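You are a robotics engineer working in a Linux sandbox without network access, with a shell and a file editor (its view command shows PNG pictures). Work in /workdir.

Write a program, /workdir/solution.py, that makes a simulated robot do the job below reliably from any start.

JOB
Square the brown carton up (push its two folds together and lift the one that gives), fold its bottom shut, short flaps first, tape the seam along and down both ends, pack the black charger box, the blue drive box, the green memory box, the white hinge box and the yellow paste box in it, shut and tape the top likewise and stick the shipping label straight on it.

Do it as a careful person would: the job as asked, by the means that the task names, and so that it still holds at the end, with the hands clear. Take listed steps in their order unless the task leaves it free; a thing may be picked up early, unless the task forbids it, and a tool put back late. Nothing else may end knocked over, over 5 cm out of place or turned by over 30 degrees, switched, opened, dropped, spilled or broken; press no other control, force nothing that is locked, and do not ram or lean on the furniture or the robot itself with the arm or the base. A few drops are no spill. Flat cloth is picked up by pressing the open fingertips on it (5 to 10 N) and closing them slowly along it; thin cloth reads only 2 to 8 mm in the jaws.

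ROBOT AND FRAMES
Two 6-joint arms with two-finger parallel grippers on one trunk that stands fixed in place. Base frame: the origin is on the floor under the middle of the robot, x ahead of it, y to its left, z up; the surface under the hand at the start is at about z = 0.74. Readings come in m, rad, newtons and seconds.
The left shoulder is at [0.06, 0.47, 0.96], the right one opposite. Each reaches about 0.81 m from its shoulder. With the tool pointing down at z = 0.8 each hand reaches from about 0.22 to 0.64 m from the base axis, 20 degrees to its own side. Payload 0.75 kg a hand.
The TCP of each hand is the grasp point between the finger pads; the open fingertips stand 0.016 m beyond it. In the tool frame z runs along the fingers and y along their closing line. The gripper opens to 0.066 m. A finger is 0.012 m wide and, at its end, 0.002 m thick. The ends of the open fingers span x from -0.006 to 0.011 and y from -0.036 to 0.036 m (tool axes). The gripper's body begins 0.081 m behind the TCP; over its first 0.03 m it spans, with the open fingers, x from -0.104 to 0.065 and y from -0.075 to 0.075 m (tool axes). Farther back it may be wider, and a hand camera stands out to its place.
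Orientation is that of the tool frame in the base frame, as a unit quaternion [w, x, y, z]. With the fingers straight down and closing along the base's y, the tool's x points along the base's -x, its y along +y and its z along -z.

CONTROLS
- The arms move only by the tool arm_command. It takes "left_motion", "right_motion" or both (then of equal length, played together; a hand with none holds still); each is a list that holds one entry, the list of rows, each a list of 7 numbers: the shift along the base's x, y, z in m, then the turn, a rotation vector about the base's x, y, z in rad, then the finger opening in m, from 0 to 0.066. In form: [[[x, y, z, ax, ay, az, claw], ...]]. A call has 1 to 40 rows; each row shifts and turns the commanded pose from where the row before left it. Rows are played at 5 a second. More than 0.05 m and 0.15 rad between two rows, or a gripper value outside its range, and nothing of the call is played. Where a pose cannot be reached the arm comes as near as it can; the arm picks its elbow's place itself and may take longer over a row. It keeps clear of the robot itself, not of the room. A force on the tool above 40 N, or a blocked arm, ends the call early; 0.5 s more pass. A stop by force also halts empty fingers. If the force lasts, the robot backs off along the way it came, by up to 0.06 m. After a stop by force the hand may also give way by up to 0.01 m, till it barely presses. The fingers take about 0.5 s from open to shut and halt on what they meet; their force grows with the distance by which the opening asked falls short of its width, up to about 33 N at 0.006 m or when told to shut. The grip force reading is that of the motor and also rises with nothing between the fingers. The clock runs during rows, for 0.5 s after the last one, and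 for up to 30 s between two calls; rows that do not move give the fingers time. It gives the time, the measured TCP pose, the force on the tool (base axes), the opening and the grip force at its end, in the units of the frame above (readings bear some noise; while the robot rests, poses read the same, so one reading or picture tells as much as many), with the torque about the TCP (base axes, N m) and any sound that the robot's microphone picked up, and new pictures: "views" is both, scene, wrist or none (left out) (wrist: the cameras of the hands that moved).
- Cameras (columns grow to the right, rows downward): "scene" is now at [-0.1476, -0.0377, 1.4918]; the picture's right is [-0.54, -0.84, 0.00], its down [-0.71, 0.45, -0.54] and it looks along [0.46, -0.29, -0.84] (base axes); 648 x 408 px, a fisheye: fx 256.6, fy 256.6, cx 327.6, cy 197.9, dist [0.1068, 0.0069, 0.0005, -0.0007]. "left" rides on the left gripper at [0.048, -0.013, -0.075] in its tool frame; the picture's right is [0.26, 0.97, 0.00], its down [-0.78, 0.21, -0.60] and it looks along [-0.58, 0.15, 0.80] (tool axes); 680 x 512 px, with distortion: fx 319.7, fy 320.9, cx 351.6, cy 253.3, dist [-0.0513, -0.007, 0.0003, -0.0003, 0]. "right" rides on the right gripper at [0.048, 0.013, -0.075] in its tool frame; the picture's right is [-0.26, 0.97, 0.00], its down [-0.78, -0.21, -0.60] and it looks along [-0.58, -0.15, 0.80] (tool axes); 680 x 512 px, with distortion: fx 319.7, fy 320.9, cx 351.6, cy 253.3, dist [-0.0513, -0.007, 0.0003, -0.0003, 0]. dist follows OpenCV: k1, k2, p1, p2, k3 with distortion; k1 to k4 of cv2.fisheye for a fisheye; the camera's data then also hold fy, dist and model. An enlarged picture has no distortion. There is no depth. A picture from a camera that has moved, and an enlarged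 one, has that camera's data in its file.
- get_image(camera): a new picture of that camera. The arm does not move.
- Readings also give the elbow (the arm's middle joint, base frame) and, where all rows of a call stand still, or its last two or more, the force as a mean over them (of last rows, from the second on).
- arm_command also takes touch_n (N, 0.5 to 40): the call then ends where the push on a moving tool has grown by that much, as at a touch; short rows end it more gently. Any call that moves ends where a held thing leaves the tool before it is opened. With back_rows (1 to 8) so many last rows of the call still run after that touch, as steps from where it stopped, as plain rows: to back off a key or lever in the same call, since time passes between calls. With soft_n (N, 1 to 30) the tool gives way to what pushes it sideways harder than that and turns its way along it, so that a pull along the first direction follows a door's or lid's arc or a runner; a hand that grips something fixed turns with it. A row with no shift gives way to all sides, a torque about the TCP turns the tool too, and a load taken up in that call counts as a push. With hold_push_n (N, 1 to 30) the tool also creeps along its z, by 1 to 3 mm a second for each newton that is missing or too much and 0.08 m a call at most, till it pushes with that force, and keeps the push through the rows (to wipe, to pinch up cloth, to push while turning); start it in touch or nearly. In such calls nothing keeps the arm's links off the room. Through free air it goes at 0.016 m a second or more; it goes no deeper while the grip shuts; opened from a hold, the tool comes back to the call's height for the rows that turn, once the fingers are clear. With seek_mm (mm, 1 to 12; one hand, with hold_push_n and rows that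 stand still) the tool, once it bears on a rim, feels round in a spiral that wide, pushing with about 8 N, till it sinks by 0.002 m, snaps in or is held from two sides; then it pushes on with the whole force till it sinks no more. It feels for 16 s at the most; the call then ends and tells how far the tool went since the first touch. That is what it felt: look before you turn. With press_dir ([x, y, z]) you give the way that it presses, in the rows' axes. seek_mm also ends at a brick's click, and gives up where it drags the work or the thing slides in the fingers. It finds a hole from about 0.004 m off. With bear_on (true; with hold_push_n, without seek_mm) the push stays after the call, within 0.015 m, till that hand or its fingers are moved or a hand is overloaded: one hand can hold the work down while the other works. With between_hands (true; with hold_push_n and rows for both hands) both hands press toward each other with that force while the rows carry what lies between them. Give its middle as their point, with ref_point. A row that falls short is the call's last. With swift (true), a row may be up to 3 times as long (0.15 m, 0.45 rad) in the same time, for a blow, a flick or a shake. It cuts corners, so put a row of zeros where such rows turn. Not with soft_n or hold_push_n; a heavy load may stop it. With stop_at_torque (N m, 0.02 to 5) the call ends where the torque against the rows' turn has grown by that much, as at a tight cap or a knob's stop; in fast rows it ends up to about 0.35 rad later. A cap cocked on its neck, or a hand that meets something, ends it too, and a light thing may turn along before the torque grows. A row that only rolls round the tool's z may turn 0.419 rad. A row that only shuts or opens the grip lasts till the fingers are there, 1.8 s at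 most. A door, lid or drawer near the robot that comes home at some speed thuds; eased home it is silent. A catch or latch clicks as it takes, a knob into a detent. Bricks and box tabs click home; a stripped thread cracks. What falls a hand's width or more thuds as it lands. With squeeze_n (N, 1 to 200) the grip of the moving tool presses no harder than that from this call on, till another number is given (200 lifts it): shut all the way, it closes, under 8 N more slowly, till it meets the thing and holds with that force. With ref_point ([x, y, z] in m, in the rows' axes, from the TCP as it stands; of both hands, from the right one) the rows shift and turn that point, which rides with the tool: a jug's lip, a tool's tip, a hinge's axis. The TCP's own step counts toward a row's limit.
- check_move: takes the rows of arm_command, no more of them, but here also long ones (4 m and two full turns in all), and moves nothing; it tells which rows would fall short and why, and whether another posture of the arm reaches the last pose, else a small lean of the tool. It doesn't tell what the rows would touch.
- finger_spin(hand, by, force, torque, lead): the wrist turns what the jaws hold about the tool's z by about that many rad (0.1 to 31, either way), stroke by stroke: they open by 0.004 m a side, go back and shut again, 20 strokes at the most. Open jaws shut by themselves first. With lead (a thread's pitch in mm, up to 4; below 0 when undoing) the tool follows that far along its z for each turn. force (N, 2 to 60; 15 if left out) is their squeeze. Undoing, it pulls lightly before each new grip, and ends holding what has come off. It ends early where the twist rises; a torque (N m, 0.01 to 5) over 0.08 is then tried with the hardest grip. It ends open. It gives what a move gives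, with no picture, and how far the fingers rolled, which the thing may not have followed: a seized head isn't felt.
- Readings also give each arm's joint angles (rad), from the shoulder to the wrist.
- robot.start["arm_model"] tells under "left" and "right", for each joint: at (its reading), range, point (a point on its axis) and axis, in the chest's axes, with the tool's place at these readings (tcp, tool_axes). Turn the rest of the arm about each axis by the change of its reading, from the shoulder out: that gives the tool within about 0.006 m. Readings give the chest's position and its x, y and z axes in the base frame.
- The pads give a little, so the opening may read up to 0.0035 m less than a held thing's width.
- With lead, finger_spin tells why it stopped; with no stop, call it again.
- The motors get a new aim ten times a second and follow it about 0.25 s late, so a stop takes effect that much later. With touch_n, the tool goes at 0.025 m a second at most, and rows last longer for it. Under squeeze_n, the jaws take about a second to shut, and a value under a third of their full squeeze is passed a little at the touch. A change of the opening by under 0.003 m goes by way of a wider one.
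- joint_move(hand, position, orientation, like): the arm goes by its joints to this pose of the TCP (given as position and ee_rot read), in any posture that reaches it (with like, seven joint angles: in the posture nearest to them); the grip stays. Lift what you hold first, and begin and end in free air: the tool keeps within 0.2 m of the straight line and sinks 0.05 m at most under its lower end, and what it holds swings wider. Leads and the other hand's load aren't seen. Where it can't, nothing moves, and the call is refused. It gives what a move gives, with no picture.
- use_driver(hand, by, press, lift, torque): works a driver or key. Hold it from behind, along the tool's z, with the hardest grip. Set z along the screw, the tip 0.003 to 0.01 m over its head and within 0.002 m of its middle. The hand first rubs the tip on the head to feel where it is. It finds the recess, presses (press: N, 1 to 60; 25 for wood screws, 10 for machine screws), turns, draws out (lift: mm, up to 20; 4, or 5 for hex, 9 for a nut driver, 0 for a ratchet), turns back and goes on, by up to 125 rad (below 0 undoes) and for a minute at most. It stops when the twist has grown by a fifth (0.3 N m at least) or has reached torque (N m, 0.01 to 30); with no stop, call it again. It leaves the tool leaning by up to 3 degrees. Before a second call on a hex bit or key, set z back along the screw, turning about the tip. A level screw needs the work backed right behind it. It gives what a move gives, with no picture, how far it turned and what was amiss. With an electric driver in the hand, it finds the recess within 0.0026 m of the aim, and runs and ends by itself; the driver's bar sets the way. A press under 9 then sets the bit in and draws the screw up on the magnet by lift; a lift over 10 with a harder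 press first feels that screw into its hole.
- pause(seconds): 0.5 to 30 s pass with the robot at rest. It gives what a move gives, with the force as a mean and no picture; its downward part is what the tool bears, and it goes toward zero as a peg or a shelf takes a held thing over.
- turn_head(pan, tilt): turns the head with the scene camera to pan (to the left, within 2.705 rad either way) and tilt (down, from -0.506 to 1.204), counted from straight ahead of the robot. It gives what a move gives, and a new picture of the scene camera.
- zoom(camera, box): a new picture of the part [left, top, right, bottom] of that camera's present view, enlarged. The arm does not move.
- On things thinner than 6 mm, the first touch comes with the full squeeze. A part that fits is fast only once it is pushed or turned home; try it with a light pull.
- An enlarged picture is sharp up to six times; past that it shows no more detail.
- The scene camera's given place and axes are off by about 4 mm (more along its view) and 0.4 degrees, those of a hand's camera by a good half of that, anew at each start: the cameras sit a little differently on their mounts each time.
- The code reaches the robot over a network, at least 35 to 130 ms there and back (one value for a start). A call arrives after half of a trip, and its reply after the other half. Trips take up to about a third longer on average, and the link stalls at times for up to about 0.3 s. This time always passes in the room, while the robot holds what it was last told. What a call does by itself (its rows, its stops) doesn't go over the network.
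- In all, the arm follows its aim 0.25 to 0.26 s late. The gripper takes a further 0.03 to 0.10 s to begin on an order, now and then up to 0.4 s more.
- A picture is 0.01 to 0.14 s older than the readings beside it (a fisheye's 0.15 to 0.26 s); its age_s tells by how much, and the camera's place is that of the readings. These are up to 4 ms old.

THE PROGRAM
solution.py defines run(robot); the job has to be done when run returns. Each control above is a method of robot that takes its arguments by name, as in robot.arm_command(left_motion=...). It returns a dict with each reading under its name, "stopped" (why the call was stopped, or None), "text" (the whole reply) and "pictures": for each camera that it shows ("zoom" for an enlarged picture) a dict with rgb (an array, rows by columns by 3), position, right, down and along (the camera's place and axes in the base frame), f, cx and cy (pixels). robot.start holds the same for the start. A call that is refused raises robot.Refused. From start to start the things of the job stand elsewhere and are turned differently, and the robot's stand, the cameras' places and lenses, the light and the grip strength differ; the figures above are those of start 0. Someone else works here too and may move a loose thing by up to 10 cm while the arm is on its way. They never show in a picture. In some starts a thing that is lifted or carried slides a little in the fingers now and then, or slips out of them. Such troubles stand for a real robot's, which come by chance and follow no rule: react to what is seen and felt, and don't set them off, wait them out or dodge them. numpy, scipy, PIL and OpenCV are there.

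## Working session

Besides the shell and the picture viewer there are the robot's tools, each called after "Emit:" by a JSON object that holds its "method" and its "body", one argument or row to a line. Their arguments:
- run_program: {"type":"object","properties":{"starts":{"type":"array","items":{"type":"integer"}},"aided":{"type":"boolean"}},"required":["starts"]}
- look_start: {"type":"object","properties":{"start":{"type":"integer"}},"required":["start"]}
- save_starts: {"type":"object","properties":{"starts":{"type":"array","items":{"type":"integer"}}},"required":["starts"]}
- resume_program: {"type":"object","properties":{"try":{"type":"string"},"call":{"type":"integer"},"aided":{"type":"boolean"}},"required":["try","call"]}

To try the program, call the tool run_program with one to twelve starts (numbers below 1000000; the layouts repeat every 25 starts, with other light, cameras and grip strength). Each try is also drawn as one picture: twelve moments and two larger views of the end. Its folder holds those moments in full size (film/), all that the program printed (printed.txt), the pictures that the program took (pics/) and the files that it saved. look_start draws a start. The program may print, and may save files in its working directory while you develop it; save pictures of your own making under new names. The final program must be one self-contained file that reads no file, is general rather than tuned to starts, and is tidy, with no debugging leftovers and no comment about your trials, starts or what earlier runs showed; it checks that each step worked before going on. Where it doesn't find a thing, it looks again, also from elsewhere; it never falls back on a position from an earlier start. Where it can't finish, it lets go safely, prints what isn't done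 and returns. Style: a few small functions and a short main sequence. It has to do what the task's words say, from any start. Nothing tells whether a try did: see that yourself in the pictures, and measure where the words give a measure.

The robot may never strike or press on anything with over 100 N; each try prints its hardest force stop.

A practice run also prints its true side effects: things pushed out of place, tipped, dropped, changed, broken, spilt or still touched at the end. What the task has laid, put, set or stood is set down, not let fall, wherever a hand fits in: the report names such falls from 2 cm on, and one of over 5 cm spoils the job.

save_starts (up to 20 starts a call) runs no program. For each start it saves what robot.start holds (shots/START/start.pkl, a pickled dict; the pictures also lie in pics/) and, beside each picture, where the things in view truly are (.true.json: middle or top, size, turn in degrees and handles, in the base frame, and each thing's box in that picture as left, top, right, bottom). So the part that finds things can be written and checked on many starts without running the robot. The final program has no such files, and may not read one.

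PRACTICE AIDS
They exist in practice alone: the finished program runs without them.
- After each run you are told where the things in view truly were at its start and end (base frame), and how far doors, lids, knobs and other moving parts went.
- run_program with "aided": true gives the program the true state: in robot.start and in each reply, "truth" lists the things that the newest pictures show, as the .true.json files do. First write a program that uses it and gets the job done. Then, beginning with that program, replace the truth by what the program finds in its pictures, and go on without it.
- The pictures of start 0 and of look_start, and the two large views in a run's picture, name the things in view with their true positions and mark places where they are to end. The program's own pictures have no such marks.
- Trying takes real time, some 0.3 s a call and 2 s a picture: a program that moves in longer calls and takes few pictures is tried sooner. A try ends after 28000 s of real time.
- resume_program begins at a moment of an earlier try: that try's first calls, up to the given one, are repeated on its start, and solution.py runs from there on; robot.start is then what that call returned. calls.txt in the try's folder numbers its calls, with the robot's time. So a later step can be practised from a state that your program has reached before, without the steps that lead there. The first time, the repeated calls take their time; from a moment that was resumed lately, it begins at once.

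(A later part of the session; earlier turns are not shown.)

```bash
cd /workdir; cat dev/lg.sh; G='SEE|ROLL|STEP|TROUBLE|laid' W=170 dev/lg.sh 071 36 195 235; echo; G='SEE|ROLL|STEP|TROUBLE|laid' W=170 dev/lg.sh 071 46 115 140
```

```text
#!/bin/bash
# lg.sh run start from to : compact log between calls
cd /workdir; awk -v a=${3:-0} -v b=${4:-9999} '{n=substr($1,2)+0} $1~/^\[[0-9]+\]/ && n>=a && n<=b' runs/$1_start$2/log.txt | grep -vE "\] (way|plan|box|CHECKPOINT|bundle|scan|snap) " | grep -E "${G:-.}" | sed -E "s/ \[[-0-9. ]{20,}\]//g; s/ r[0-9.]+ F/ F/g; s/\[ +/[/g; s/ +/ /g; s/([^0-9])0\./\1./g; s/'//g" | cut -c1-${W:-190}
[196] SEE tape h .19 .59 moved 2 -0 0 .3 err 2 -3 0 .2
[200] SEE carton h .08 .41 moved 0 0 0 .0 err 2 -0 0 .0 lean .0 {rw: 87.9, rbf: 92.9, fbf: 53.1, rtf: -.0, ftf: .4, bbf: 53.1, lbf: 90.7}
[204] SEE carton lh .09 .42 moved -2 3 0 .1 err 0 3 0 .1 lean .0 {lbf: 90.7, fbf: 53.1, bbf: 53.1, lw: 87.9, rbf: 92.9, bw: 92.1, ltf: .3}
[207] SEE carton lh .12 .49 moved 1 -5 0 1.2 err 2 -2 0 1.3 lean .0 {lbf: 90.7, lw: 87.9, fbf: 90.3, bbf: 90.3, bw: 92.1, ltf: .3, rbf: 92.9}
[209] SEE held h .01 .19 moved -46 -36 19 17.4 err 39 50 -37 25.1
[210] ROLL want [3. -134. -33.] got [3. -131. -33.] w19.6 T-.08 
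[211] ROLL want [3. -129. -28.] got [3. -115. -26.] w19.6 T-.17 
[212] ROLL want [3. -128. -26.] got [3. -108. -22.] w19.6 T-.20 
[213] ROLL want [3. -127. -25.] got [6. -103. -20.] w19.6 T-.26 
[214] ROLL want [3. -125. -22.] got [5. -93. -16.] w19.6 T-.22 
[215] ROLL want [3. -123. -20.] got [4. -86. -13.] w19.6 T-.19 
[216] ROLL want [3. -124. 32.] got [8. -94. 45.] w19.6 T-.05 
[217] SEE held h -.00 .17 moved -55 -56 24 24.1 err 22 41 -24 17.6
[218] ROLL want [3. -102. 27.] got [3. -99. 28.] w19.6 T.02 
[219] ROLL want [3. -107. 15.] got [-2. -106. 6.] w19.6 T.05 
[220] ROLL want [3. -108. 15.] got [-3. -107. 3.] w19.6 T.06 
[221] ROLL want [3. -109. 14.] got [-4. -106. 1.] w19.6 T.01 
[222] ROLL want [3. -110. 14.] got [-6. -107. -1.] w19.6 T.04 
[223] ROLL want [3. -112. 13.] got [-6. -108. -2.] w19.6 T.11 
[224] ROLL want [3. -55. 20.] got [4. -55. 12.] w19.6 T-.04 
[229] SEE carton lh .10 .38 moved 2 -4 0 1.5 err 5 -3 0 .2 lean .0 {lbf: 90.6, lw: 87.9, bbf: 76.7, bw: 92.1, fbf: 53.4, ltf: .3, btf: -1.4}
[230] SEE held h .20 .48 moved -91 -71 54 38.6 err 7 -7 -7 4.7
[231] ROLL want [3. -40. 20.] got [3. -42. 20.] w19.6 T.08 
[232] ROLL want [3. -43. 15.] got [1. -41. 12.] w19.6 T.32 
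[233] ROLL want [3. -43. 15.] got [1. -41. 10.] w19.6 T.30 
[234] ROLL want [3. -44. 15.] got [-. -39. 10.] w19.6 T.42 
[235] ROLL want [3. -45. 15.] got [1. -40. 10.] w19.6 T.49 

[116] SEE carton h .09 .42 moved 12 -1 0 .9 err 5 1 0 .4 lean .0 {fbf: 53.1, rbf: 94.8, rw: 87.9, bbf: 53.2}
[118] STEP 4 tape the bottom
[119] SEE tape h .23 .55 moved 0 -1 0 .1 err ?
[121] SEE tape h .22 .53 moved -1 -0 0 .3 err 4 -2 0 .2
[125] SEE carton h .09 .42 moved -0 0 0 .0 err 5 1 0 .3 lean .0 {rw: 87.9, rbf: 94.8, fbf: 53.1, bbf: 53.2, ftf: -.1}
[129] SEE carton lh .09 .41 moved -4 3 0 .2 err 1 3 0 .1 lean .0 {lbf: 94.6, fbf: 53.1, bbf: 53.2, lw: 87.9, rbf: 94.8, bw: 92.1, ltf: -.0}
[132] SEE carton lh .12 .48 moved -0 -5 0 1.2 err 2 0 0 1.4 lean .0 {lbf: 92.7, lw: 87.9, fbf: 90.3, bbf: 90.3, bw: 92.1, ltf: -.0, rbf: 94.5}
[134] SEE held h .01 .19 moved -39 -43 6 16.2 err 47 44 -53 27.4
[135] ROLL want [3. -134. -33.] got [4. -129. -34.] w19.6 T-.09 
[136] ROLL want [3. -129. -28.] got [4. -113. -26.] w19.6 T-.18 
[137] ROLL want [3. -128. -26.] got [6. -108. -23.] w19.6 T-.24 
[138] ROLL want [3. -127. -25.] got [4. -100. -20.] w19.6 T-.21 
[139] ROLL want [3. -125. -22.] got [5. -92. -17.] w19.6 T-.24 
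[140] ROLL want [3. -123. -20.] got [7. -85. -14.] w19.6 T-.18 
```

```bash
cd /workdir; cat dev/harness.py dev/truthsense.py dev/build.py
```

```text
# ======== development harness ========
import re, pickle, os, sys, time, traceback
np.set_printoptions(precision=3, suppress=True, linewidth=200)
_LOG = None
_RIG = None
def note(*a):
    global _LOG
    if _LOG is None: _LOG = open('log.txt', 'a')
    print('[%s]' % (getattr(_RIG, 'calls', '-')), *[round(x, 4) if isinstance(x, float) else x for x in a], file=_LOG, flush=True)
def keep(name, what):
    pickle.dump(freeze(what), open('%03d_%s.pkl' % (getattr(_RIG, 'calls', 0), name), 'wb'))
def freeze(o):
    import io
    class P(pickle.Pickler):
        def reducer_override(self, x):
            if isinstance(x, type) and x.__module__ == Rig.__module__: return (eval, ('__import__("builtins")._CLS[%r]' % x.__name__,))
            return NotImplemented
    b = io.BytesIO(); P(b).dump(o); return b.getvalue()
def thaw(path):
    import builtins
    builtins._CLS = globals()
    return pickle.loads(pickle.load(open(path, 'rb')))
_call = Rig.call
def _traced(self, control, **k):
    global _RIG
    _RIG = self
    r = _call(self, control, **k)
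    self.calls = getattr(self, 'calls', 0) + 1
    if control in ('arm_command', 'pause', 'joint_move'):
        s = ''
        with open('raw.pkl','ab') as f: pickle.dump([(self.calls,a.name,a.command,a.reading,a.joints,a.force,r[a.name+'_wrist_torque'],r['stopped'],list(k)) for a in self.arms],f)
        for a in self.arms:
            if control != 'arm_command' or a.name + '_motion' in k:
                g = gap(a.goal, a.pose)
                s += ' %s p%s e%s r%.1f F%s w%.1f %s' % (a.name[0].upper(), np.round(a.pose[:3, 3], 3), np.round(g[:3] * 1000).astype(int), np.linalg.norm(g[3:]) / DEG, np.round(a.force).astype(int), a.width * 1000, np.round(a.joints, 1) if control!='arm_command' or len(k[a.name+'_motion'][0])>14 else '')
        note('t%.0f' % r['t'], s, {x: y for x, y in k.items() if 'motion' not in x and control!='joint_move'} or '', *[l.replace('the force on the tool changed by as much as was asked','touch').replace('; the commanded pose now lies on the row\'s line, as far along as the tool got','')[:200] for l in r['text'].split('\n') if not re.match(r'(t:|left_|right_|chest|head|left joints|right joints|stops so far)',l)])
    if 'right_wrist_torque' in r: self.torque=np.array(r['right_wrist_torque'])
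    if r.get('truth'): self.truth = {**getattr(self, 'truth', {}), **{t['name']: t for t in r['truth']}}; self.fresh = {t['name']: t for t in r['truth']}
    return r
Rig.call = _traced
def checkpoint(rig, name=''):
    robot = rig.robot
    rig.robot = None
    pickle.dump(freeze(rig), open('ck_%d.pkl' % rig.calls, 'wb'))
    rig.robot = robot
    note('CHECKPOINT', name, rig.calls)
    if name: print('ck', name, rig.calls)
def restore(robot, run=None, call=None):
    """state of the earlier try whose readings match the resumed start"""
    global _RIG
    import glob
    rig = thaw('/workdir/runs/%s/ck_%d.pkl' % (run, call))
    rig.robot = robot
    _RIG = rig
    return rig
def angles(rig):
    return {''.join(w[0] for w in k[13:].split()): t['now'] for k, t in getattr(rig, 'fresh', {}).items() if 'now' in t}
def snap(rig, name, points=None, arm=None):
    v = rig.look(arm) if arm else rig.survey(points)
    cv2.imwrite('s%03d_%s.png' % (rig.calls, name), v.rgb[:, :, ::-1])
    c = getattr(rig, 'fresh', {}).get('brown carton')
    note('snap', name, c and (c['centre'], c['yaw'], c['tilt'], c['size']), angles(rig))
    keep(name, pack_view(v))
    return v

def seat(arm):
    s=-arm.side
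    return pose([0.048,0.013*s,-0.075],Rotation.from_matrix(np.c_[[-0.26*s,0.97,0],[-0.78,-0.21*s,-0.6],[-0.58,-0.15*s,0.8]]).as_matrix())
def viewpose(arm,target,dist,axes):
    """TCP pose with these axes whose camera has the target in the picture's middle-top"""
    c=seat(arm); d=unit(c[:3,2]-0.15*c[:3,1])
    return pose(np.array(target)-axes@(c[:3,3]+dist*d),axes)
def wz(rig,arm,name,pts,v=None):
    v=v or rig.look(arm); u=v.pixels(np.array(pts)).reshape(-1,2); m=(u.max(0)+u.min(0))/2; h=np.ptp(u,axis=0).max()/2
    z=View(rig.call('zoom',camera=arm.name,box=[int(max(0,m[0]-h)),int(max(0,m[1]-h)),int(min(680,m[0]+h)),int(min(512,m[1]+h))])['pictures']['zoom'])
    z.pose=v.pose@inverse(v.told)@z.told
    cv2.imwrite('s%03d_%s.png'%(rig.calls,name),z.rgb[:,:,::-1]); keep(name,z); return z

HALF=np.array([0.1235,0.0935,0.05])
def truebox(rig):
    """carton frame from truth: x to the left wall, z to the top, y to the back wall"""
    t=rig.truth; c=np.array(t['brown carton']['centre']); f=rig.fresh
    for k in ('left wall','right wall','back wall'):
        if 'brown carton '+k in f: z=-unit(f['brown carton '+k]['axis']); break
    else: z=None
    for k,s in (('front bottom flap',1),('back bottom flap',-1),('front top flap',-1),('back top flap',1)):
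        if 'brown carton '+k in f: x=s*unit(f['brown carton '+k]['axis']); break
    else: x=None
    y=unit(np.cross(z,x)); x=np.cross(y,z)
    w=[f['brown carton '+k]['now'] for k in ('left wall','right wall') if 'brown carton '+k in f]+[180-f['brown carton back wall']['now'] for k in [0] if 'brown carton back wall' in f]
    a=np.mean(w)*DEG
    B=pose(c+0.00175*y+0.09*(y*np.sin(a)-x*np.cos(a)),np.c_[x,y,z]); note('box',B[:3,3],x,z,a/DEG)
    return B,a
def trueflat(rig):
    t=rig.truth['brown carton']; return pose(np.r_[t['centre'][:2],TABLE],turn(Z*(t['yaw']+90)*DEG))
def truegun(rig,guess):
    """frame at the roller's middle from truth; guess = its rough pose"""
    g=getattr(rig,'fresh',{}).get('red tape gun')
    if not g: note('no gun truth'); return guess
    c=np.array(g['centre']); h=np.array(g['handles'][0])-c
    def res(v):
        M=turn(v)@guess[:3,:3]; w=np.hypot(*M[:2,0])
        return np.r_[(M@[-0.093,-0.017,0]-h)/0.001,(np.arccos(M[2,2])/DEG-g['tilt'])/0.5,w*wrap(bearing(M[:,0])-g['yaw']*DEG)/DEG/0.5,v/0.2]
    s=optimize.least_squares(res,np.zeros(3)); M=turn(s.x)@guess[:3,:3]
    out=pose(c+M@[0.139,-0.052,0],M); note('truegun',gap(guess,out)[:3]*1000,gap(guess,out)[3:]/DEG,s.fun[:5]); return out
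def layout_truth(i):
    import json; d={}
    for c in ['scene','left','right']:
        for t in json.load(open(f'/workdir/shots/{i%25}/pics/000_{c}.true.json'))['things']: d[t['name']]=t
    return {**json.load(open('/workdir/dev/extra_truth.json'))[str(i%25)],**d}
def pack_view(v):
    d={k:x for k,x in v.__dict__.items() if k not in('rgb','tones','arm')}; d['arm']=v.arm and v.arm.name
    d['jpg']=cv2.imencode('.jpg',v.rgb,[1,97])[1]; d['mask']=cv2.imencode('.png',np.isnan(v.tones[...,0]).astype(np.uint8))[1]; return d
def unpack_view(d,mask=True):
    v=View.__new__(View); v.__dict__.update(d); v.rgb=cv2.imdecode(d['jpg'],1)
    if mask: v.tones[cv2.imdecode(d['mask'],0)>0]=np.nan
    return v
def true_frame(rig,name,guess):
    f=getattr(rig,'fresh',{})
    if name in BOXES and name in f:
        t=f[name]; a=bearing(guess[:3,0]); return level(*t['centre'],a+wrap(t['yaw']*DEG-a,np.pi))
    if name=='tape gun' and 'red tape gun' in f: t=f['red tape gun']; return level(*t['centre'][:2],TABLE,t['yaw']*DEG)
    if name=='label feeder' and 'shipping label' in f: t=f['shipping label']; return level(*t['centre'],(t['yaw']+90)*DEG)@pose(-LABEL_SEAT)
    if name=='held gun' and 'red tape gun' in f: return truegun(rig,guess@pose(ROLLER))@pose(-ROLLER)
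    if name=='carton' and 'brown carton' in f:
        c=rig.world['carton']; B,a=truebox(rig); y=unit(B[:3,0]*[1,1,0]); y*=np.sign(y@guess[:3,1]); F=level(B[0,3],B[1,3],TABLE,bearing(y)-np.pi/2)
        if c.tumbles==0: F=level(*f['brown carton']['centre'][:2],TABLE,bearing(y)-np.pi/2)
        return F
@contextlib.contextmanager
def hush():
    global note; n=note; note=lambda *a:0
    try: yield
    finally: note=n
def witness(rig,name,s,views):
    with hush():
        try: F=true_frame(rig,name,s.frame)
        except Exception: F=None
    P=pose(ROLLER) if name=='held gun' else np.eye(4); old=rig.right.pose@inverse(rig.right.hold) if name=='held gun' else rig.world[name].frame
    fmt=lambda g:'%.0f %.0f %.0f %.1f'%(*g[:3]*1000,np.linalg.norm(g[3:])/DEG)
    note('SEE',name.split()[0],''.join(v.arm.name[0] if v.arm else 'h' for v in views),'%.2f %.2f'%s[:2],'moved',fmt(gap(old@P,s.frame@P)),'err',fmt(gap(F@P,s.frame@P)) if F is not None else '?',
         *(['lean',rig.world['carton'].lean,angles(rig)] if name=='carton' else []))
    rig.seen=getattr(rig,'seen',0)+1
    keep('see%d_%s'%(rig.seen,name.split()[0]),dict(name=name,s=s,views=[pack_view(v) for v in views],true=F,old=old,thing=rig.world.get(name) if name=='carton' else None,hold=getattr(rig.right,'hold',None)))
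def probe(rig,c):
    R=rig.right; want=inverse(c.lid)@R.goal@inverse(R.hold)@pose(ROLLER); got=inverse(c.lid)@R.pose@inverse(R.hold)@pose(ROLLER)
    note('ROLL want',np.round(want[:3,3]*1000),'got',np.round(got[:3,3]*1000),'w%.1f'%(R.width*1000),'T%.2f'%(getattr(rig,'torque',Z)@c.lid[:3,0]),rig.heard.replace('heard: ',' ')[-40:])
def job(rig,first=0,last=99):
    for k,(what,step) in list(enumerate(steps()))[first:last]:
        note('STEP',k,what); rig.step=k
        persist(rig,lambda rig:step(rig,rig.world['carton']))
        c=rig.world['carton']; snap(rig,'step%02d'%k,c.corners); rig.step=k+1; checkpoint(rig)
def run(robot):
    try: main(robot); print('END')
    except Exception as e:
        note(traceback.format_exc()); print('ERR step',getattr(_RIG,'step',-1),'call',getattr(_RIG,'calls',0),str(e)[:100],[f.name for f in traceback.extract_tb(e.__traceback__)][-4:])
#!/usr/bin/env python3
"""build.py [exp.py] : concatenates src (+ harness + experiment) into solution.py"""
import sys,glob
s=''.join(open(f).read() for f in sorted(glob.glob('/workdir/src/*.py')))
open('/workdir/dev/core.py','w').write(s)
if len(sys.argv)>1:
    s+='\n\n'+open('/workdir/dev/harness.py').read()+'\n'+open('/workdir/dev/truthsense.py').read()+'\n\n'+open(sys.argv[1]).read()
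compile(s,'solution.py','exec')
open('/workdir/solution.py','w').write(s)
```

```bash
cd /workdir; G='.' W=200 dev/lg.sh 071 46 119 135; ls runs/071_start46/*see*held* | head -3; cat dev/sv.py
```

```text
[119] SEE tape h .23 .55 moved 0 -1 0 .1 err ?
[120] t300 R p[.445 -.531 .859] e[0 0 1] F[2 0 2] w44.8 
[121] SEE tape h .22 .53 moved -1 -0 0 .3 err 4 -2 0 .2
[122] t304 R p[.443 -.531 .759] e[0 0 1] F[0 0 1] w44.8 
[123] t305 R p[.442 -.531 .758] e[-1 0 0] F[-1 1 3] w19.7 
[124] t309 R p[.442 -.531 .977] e[-1 -1 -1] F[1 0 -7] w19.6 
[125] SEE carton h .09 .42 moved -0 0 0 .0 err 5 1 0 .3 lean .0 {rw: 87.9, rbf: 94.8, fbf: 53.1, bbf: 53.2, ftf: -.1}
[126] t322 R p[.603 -.478 1.068] e[0 1 -4] F[-2 0 -3] w19.6 
[127] t328 L p[.355 -.144 1.029] e[-2 0 1] F[-4 7 -1] w65.8 
[129] SEE carton lh .09 .41 moved -4 3 0 .2 err 1 3 0 .1 lean .0 {lbf: 94.6, fbf: 53.1, bbf: 53.2, lw: 87.9, rbf: 94.8, bw: 92.1, ltf: -.0}
[130] t334 L p[.353 -.141 .951] e[0 1 2] F[-3 6 19] w65.0 
[132] SEE carton lh .12 .48 moved -0 -5 0 1.2 err 2 0 0 1.4 lean .0 {lbf: 92.7, lw: 87.9, fbf: 90.3, bbf: 90.3, bw: 92.1, ltf: -.0, rbf: 94.5}
[133] t335 L p[.353 -.141 .951] e[-1 0 2] F[-4 7 17] w65.0 
[134] SEE held h .01 .19 moved -39 -43 6 16.2 err 47 44 -53 27.4
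[135] t338 R p[.576 -.452 1.034] e[0 5 -2] F[7 -2 -4] w19.6 
[135] ROLL want [3. -134. -33.] got [4. -129. -34.] w19.6 T-.09 
runs/071_start46/134_see17_held.pkl
runs/071_start46/142_see18_held.pkl
runs/071_start46/155_see20_held.pkl
#!/usr/bin/env python3
"""sv.py out cols scale pattern... : overlays of saved sightings (magenta = found, cyan = truth)"""
import sys; sys.path.insert(0,'/workdir/dev')
from data import *
def look_of(d):
    n=d['name']; return d['thing'].look if n=='carton' else Gun.look if 'gun' in n else new_feeder().look if 'feeder' in n else new_box(n).look
if __name__=='__main__':
    ims=[]
    for pat in sys.argv[4:]:
        for f in sorted(glob.glob('/workdir/runs/'+pat)):
            d=thaw(f)
            if 'views' not in d: ims.append(unpack_view(d).rgb); continue
            for v in map(unpack_view,d['views']):
                im=v.rgb.copy(); im[np.isnan(v.tones[...,0])]//=2
                if d['true'] is not None: show(v,look_of(d),d['true'],(0,255,255),im)
                ims.append(show(v,look_of(d),d['s'].frame,im=im)); cv2.putText(im,f.split('_start')[1][:-4],(3,22),0,.7,(255,255,0),2)
    save(sys.argv[1],tile(ims,int(sys.argv[2])),float(sys.argv[3]))
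```

```bash
cd /workdir; python3 dev/sv.py a 3 0.8 '071_start46/134_see*' '071_start36/209_see*' '071_start49/1[0-9][0-9]_see17_held*' ; ls runs/071_start49/*held* | head -2; G='.' W=200 dev/lg.sh 071 36 196 201
```

```text
runs/071_start49/175_see28_held.pkl
runs/071_start49/183_see29_held.pkl
[196] SEE tape h .19 .59 moved 2 -0 0 .3 err 2 -3 0 .2
[197] t510 R p[.365 -.498 .757] e[-1 0 -1] F[0 0 1] w45.0 
[198] t512 R p[.365 -.498 .757] e[-1 0 -1] F[-1 1 2] w19.6 
[199] t515 R p[.367 -.499 .977] e[0 0 -1] F[0 1 -6] w19.6 
[200] SEE carton h .08 .41 moved 0 0 0 .0 err 2 -0 0 .0 lean .0 {rw: 87.9, rbf: 92.9, fbf: 53.1, rtf: -.0, ftf: .4, bbf: 53.1, lbf: 90.7}
[201] t529 R p[.603 -.483 1.068] e[1 -1 -4] F[0 -1 -2] w19.6 
```

View /workdir/tmp/a.png

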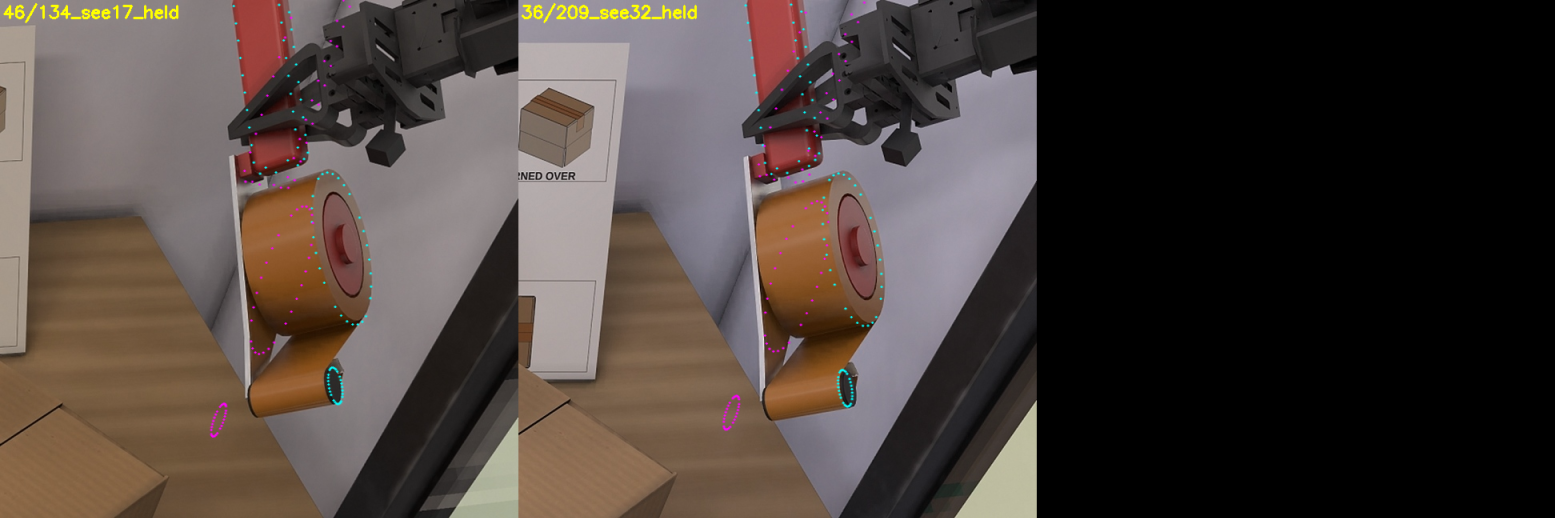

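```bash
cd /workdir; ls runs/071_start46 | grep -vE "pkl|png" ; sed -n 120,126p runs/071_start46/calls.txt | cut -c1-300; cat src/65_pack*
```

```text
calls.txt
film
log.txt
pics
printed.txt
solution.py
120 300.5 s arm_command
121 300.6 s zoom
122 303.6 s arm_command
123 305.2 s arm_command
124 308.7 s arm_command
125 308.8 s zoom
126 322.0 s arm_command


# ---------------------------------------------------------------- moving and packing the boxes

# The gripper fits between the long flaps only if it leans toward its small camera.
LEAN = 20
FLOOR = TABLE + 2 * CARD
STACK = {"black charger box": 0.0, "white hinge box": 0.036, "yellow paste box": 0.064}
ENDS = {"blue drive box": -1, "green memory box": 1}


def box_grasp(box, tilt):
    """The tool's pose in a box's frame, with the fingers on its long sides."""
    return fingertips([0.005, 0, max(0.005, 2 * box.half[2] - 0.026) - box.half[2]], slanted(tilt, X, Y))


def jaws_for(box):
    return min(OPEN, 2 * box.half[1] + 0.02)


def inside_zone(rig, points):
    """How far points lie within the stretch of table that the job's things took up at first."""
    return np.minimum(points[..., :2] - rig.zone[0], rig.zone[1] - points[..., :2]).min(-1)


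def free_places(rig, box, wanted, count=8):
    """Some free places on the table for a box's middle, well apart and the nearest first, of those that are wanted."""
    places = lattice([0.2, -0.6, box.half[2] + TABLE], [0.73, 0.5, 0], (36, 74, 1))
    places = places[wanted(places) & (inside_zone(rig, places) > 0.03)]
    places = places[rig.room(places, ["table"]) > box.half[1] + 0.02]
    places, found = places[np.argsort(np.linalg.norm(places - box.middle, axis=1))], []
    while len(places) and len(found) < count:
        found.append(places[0])
        places = places[np.linalg.norm(places - places[0], axis=1) > 0.04]
    return found


def slides_free(rig, box, goal):
    """Whether a box keeps off all else as it slides straight to a goal."""
    rim = lattice(-box.half * [1, 1, 0], box.half * [1, 1, 0], (5, 3, 1))
    room = rig.room(place(between(box.frame, goal, 16), rim), ["table"]).min(1)
    return room[-1] > 0.009 and room.min() > min(0.009, room[0] - 0.002)


def plan_pick(rig, arm, box, tilts):
    def run(tilt, end):
        grasp = box.frame @ level(0, 0, 0, end) @ box_grasp(box, tilt)
        return [shifted(grasp, 0.075 * Z), grasp, shifted(grasp, 0.075 * Z)]

    return rig.plan(arm, run, jaws_for(box), touch=("table",), tilt=tilts, end=(0, np.pi))


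def plan_inside(rig, arm, carton, opening, poses):
    """A run inside the open carton, given for a hand that points away from the robot, or the same turned about."""
    def run(way):
        return [carton.frame @ level(0, 0, 0, way) @ target for target in poses(np.cos(way))]

    with rig.supposing({"carton": carton.but(hollow=True)}):
        return rig.plan(arm, run, opening, touch=("table", "carton"), way=(0, np.pi))


def plan_stow(rig, arm, carton, name, box):
    def poses(sign):
        low = pose([0.011, 0.02 * sign * ENDS.get(name, 0), FLOOR - TABLE + STACK.get(name, 0) + box.half[2]]) @ box_grasp(box, LEAN)
        high = shifted(low, [0.003, -low[1, 3] / 2, 0.245 - low[2, 3]])
        return [high, shifted(low, [0, 0, 0.02]), low, high]

    return plan_inside(rig, arm, carton, jaws_for(box), poses)


def drags(rig, box, wanted):
    """Steps (plans, the box afterward) that drag a box to a wanted place; the tight ones come last."""
    tight = []
    worth_while = lambda places: wanted(places) & (np.linalg.norm(places - box.middle, axis=1) > 0.015)
    for spot, arm in itertools.product(free_places(rig, box, worth_while), rig.arms):
        moved = Solid(pose(spot, box.frame[:3, :3]), box.half, box.look)
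        if max(reach(arm, spot), reach(arm, box.middle)) < 0.8 and slides_free(rig, box, moved.frame):
            near_end = np.sign((arm.shoulder - box.middle) @ box.frame[:3, 0]) * X
            points = [inset * near_end + box.half[2] * Z for inset in (0, 0.01, 0.025)]
            plan = plan_drag(rig, arm, between(box.frame, moved.frame, 2), points, 2 * box.half[1] - 0.016)
            if sound([plan]):
                yield [plan], moved
            elif sound([plan], 0.05):
                tight.append(([plan], moved))
    yield from tight


def carries(rig, box, wanted, facing):
    """Steps that carry a box to a wanted place, and leave it pointing at a shoulder or half way between both."""
    for arm in rig.arms:
        for tilt in (LEAN, 8, 40) * bool(reach(arm, box.middle) < 0.73):
            take = plan_pick(rig, arm, box, (tilt,))
            for spot in free_places(rig, box, lambda places: wanted(places) & (reach(arm, places) < 0.68)) * sound([take]):
                for origin in (facing.shoulder, (facing.shoulder + arm.shoulder) / 2, arm.shoulder):
                    moved = Solid(level(*spot, bearing(spot - origin)), box.half, box.look)
                    if rig.room(moved.corners, ["table"]).min() > 0.012:
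                        put = plan_pick(rig, arm, moved, (tilt,))
                        if sound([put]):
                            yield [take, put], moved


def side_steps(rig, box):
    """Drags to anywhere near."""
    for shortest in (0.02, 0.04, 0.08):
        yield from drags(rig, box, lambda places: np.linalg.norm(places - box.middle, axis=1) > shortest)


def move_aside(rig, name, points):
    """Take a box out of the way of these points, or to where that can be done."""
    locate(rig, name)
    box = rig.world[name]
    low = spatial.cKDTree(points[points[:, 2] < TABLE + 2 * box.half[2] + 0.02, :2])

    def last_steps(box):
        for margin, farthest in ((box.half[0] + 0.015, 0.66), (box.half[1] + 0.015, 0.74)):
            wanted = lambda places: ((low.query(places[:, :2])[0] > margin)
                                     & (np.minimum(*(reach(arm, places) for arm in rig.arms)) < farthest))
            steps = itertools.chain(drags(rig, box, wanted), *(carries(rig, box, wanted, arm) for arm in rig.arms[::-1]))
            yield from (step for step in steps if step[1].distance(points).min() > 0.01)

    with rig.supposing({name: None}):
        last_but_one = (step for step in itertools.islice(side_steps(rig, box), 5) if any(last_steps(step[1])))
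        step = next(itertools.chain(last_steps(box), last_but_one), None)
    note("aside", name, step and step[1].middle)
    if step:
        take_step(rig, name, *step)


def make_room(rig, options, plans_for):
    """The first option with room for its plans; if there is none, the boxes are taken out of the way of one."""
    boxes = [name for name in BOXES if name in rig.world]
    score, option = best_option(options, plans_for, 60 if boxes else 300)
    if score < 0.2 and boxes:
        with rig.supposing(dict.fromkeys(boxes)):
            hope, wish = best_option(options, plans_for, 300)
            points = np.vstack([plan.points for plan in plans_for(wish)]) if hope > score + 0.05 else None
        if points is not None:
            for name in boxes * 3:
                if rig.world[name].distance(points).min() < 0.007:
                    persist(rig, move_aside, name, points)
            score, option = best_option([wish] + options, plans_for)
    note("room", score)
    if option is None:
        raise Failed("the arms have no room to work")
    return option


def next_step(rig, carton, name):
    """The first step of the shortest way to get a box into the carton."""
    box = rig.world[name]
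    with rig.supposing({name: None}):
        stows = [plan for plan in (plan_stow(rig, arm, carton, name, box) for arm in rig.arms[::-1]) if sound([plan])]

        def last_steps(box):
            for stow in stows:
                if reach(stow.arm, box.middle) < 0.67:
                    take = plan_pick(rig, stow.arm, box, (LEAN,))
                    if sound([take]):
                        yield [take, stow], None

        def within(arm, distance):
            return lambda places: (reach(arm, places) < distance) & (carton.distance(places) > 0.08)

        def last_but_one(box):
            for stow in stows:
                for step in itertools.chain(drags(rig, box, within(stow.arm, 0.6)), drags(rig, box, within(stow.arm, 0.555)),
                                            carries(rig, box, within(stow.arm, 0.62), stow.arm)):
                    if any(last_steps(step[1])):
                        yield step

        def steps_nearer(box):
            for distance, arm in itertools.product((0.55, 0.58, 0.61, 0.64, 0.67, 0.7), rig.arms[::-1] * bool(stows)):
                if distance < min(reach(each, box.middle) for each in rig.arms) - 0.015:
                    yield from drags(rig, box, within(arm, distance))

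        def earlier_steps():
            tried, ways = [box.middle], [(None, box)]
            for first, there in itertools.islice(ways, 12):
                for step in itertools.chain(itertools.islice(steps_nearer(there), 8), side_steps(rig, there)):
                    if np.linalg.norm(tried - step[1].middle, axis=1).min() > 0.012:
                        if any(last_but_one(step[1])):
                            yield first or step
                        tried.append(step[1].middle)
                        ways.append((first or step, step[1]))

        return next(itertools.chain(last_steps(box), last_but_one(box), earlier_steps(), steps_nearer(box)), None)


def set_down(rig, box, plan):
    """A box that touches down early, or slips out on its last way down, is where it belongs."""
    arm, stowing = plan.arm, len(plan.run) > 3
    rig.enter(plan)
    if not arm.holds:
        raise Slipped("a box has slipped out")
    if stowing:
        (plan,) = approach(rig, "carton", [plan], close=False)
    try:
        if stowing:
            rig.play([plan], np.s_[1:-2], speed=0.1, rest=0)
        rig.play([plan], np.s_[-2:-1], speed=0.06, rest=2, gently=True)
    except Failed:
        if arm.holds and arm.pose[2, 3] > plan.run[-2].pose[2, 3] + 0.015:
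            rig.move({arm: plan.run[:1]}, speed=0.1)
            raise
    arm.carry()
    rig.grip(arm, min(OPEN, 2 * box.half[1] + 0.011))


def carry_box(rig, name, take, put):
    """Pick a box up and set it down; after trouble it is put back, unless it has slipped out."""
    arm, box = take.arm, rig.world[name]
    rig.play([take], np.s_[1:2], speed=0.1, rest=2, gently=True)
    rig.grip(arm, 2 * box.half[1] - 0.008)
    if abs(arm.width - 2 * box.half[1] + 0.002) > 0.0045:
        raise Failed(f"the {name} is not between the fingers")
    hold = inverse(box.frame) @ arm.goal
    arm.carry(place(inverse(arm.goal), box.corners), arm.goal[2, :3], 1.0)
    del rig.world[name]
    try:
        rig.play([take], np.s_[2:], speed=0.1)
        set_down(rig, box, put)
    except Failed:
        if arm.holds:
            set_down(rig, box, take)
        lose(rig, arm, name, box, hold)
        raise


def take_step(rig, name, plans, moved):
    """Drag or carry a box to where it is to be moved, or else into the carton."""
    (first,) = approach(rig, name, plans[:1])
    if len(plans) == 1:
        drag(rig, [first])
    else:
        carry_box(rig, name, first, plans[1])
    if moved:
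        rig.world[name] = moved
    if len(plans) > 1:
        rig.play(plans[1:], np.s_[-1:], speed=0.12)
    if moved:
        locate(rig, name, [first.arm])
        park(rig, first.arm)
    else:
        snap(rig, "stowed", arm=first.arm)


def pack_box(rig, carton, name):
    for _ in range(8):
        if name not in rig.world or carton.distance(rig.world[name].middle) < -0.01:
            rig.world.pop(name, None)
            return
        park(rig, *rig.arms)
        locate(rig, "carton")
        locate(rig, name)
        step = next_step(rig, carton, name)
        if step is None:
            break
        take_step(rig, name, *step)
    raise Failed(f"the {name} cannot be got hold of")


def plan_push(rig, arm, carton, name):
    """One finger pushes a box on to its end wall, out of the way of the short flap."""
    def poses(sign):
        def at(along, up, roll=0):
            side = sign * ENDS[name]
            return fingertips([0.016, side * along, FLOOR - TABLE + up], turn(side * roll * DEG * X) @ slanted(LEAN, X, Y))

        last = LENGTH / 2 - BOXES[name][1] - OPEN / 2 - 0.003
        return [at(-0.01, 0.22), at(-0.02, 0.035), at(-0.02, 0.005), at(0, 0.005), at(last, 0.005, 9), at(0, 0.01), at(0, 0.22)]

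    return plan_inside(rig, arm, carton, 0.0, poses)


def push_to_end(rig, carton, name):
    arms = sorted(rig.arms[::-1], key=lambda arm: -np.abs(arm.plan - PARKED).max().round(1))
    plan = plan_push(rig, arms[0], carton, name)
    if not sound([plan]):
        park(rig, arms[0])
        plan = max(plan, plan_push(rig, arms[1], carton, name), key=lambda plan: plan.score)
    (plan,) = approach(rig, "carton", [plan], close=False)
    rig.play([plan], np.s_[1:2], speed=0.12, rest=0)
    rig.move({plan.arm: [plan.run[2], plan.run[3]._replace(opening=0.02), plan.run[4]._replace(opening=OPEN)]}, speed=0.035, rest=3)
    rig.play([plan], np.s_[5:], speed=0.12)


def plan_packing(rig, carton):
    """The right hand can work all over the open carton's floor, and the carton can be slid on afterward."""
    for name in ENDS:
        yield plan_stow(rig, rig.right, carton, name, new_box(name))
    with rig.supposing(dict.fromkeys(BOXES)):
        plans = list(plan_clasp(rig, carton, carton.frame, 0))
    yield from plans
```

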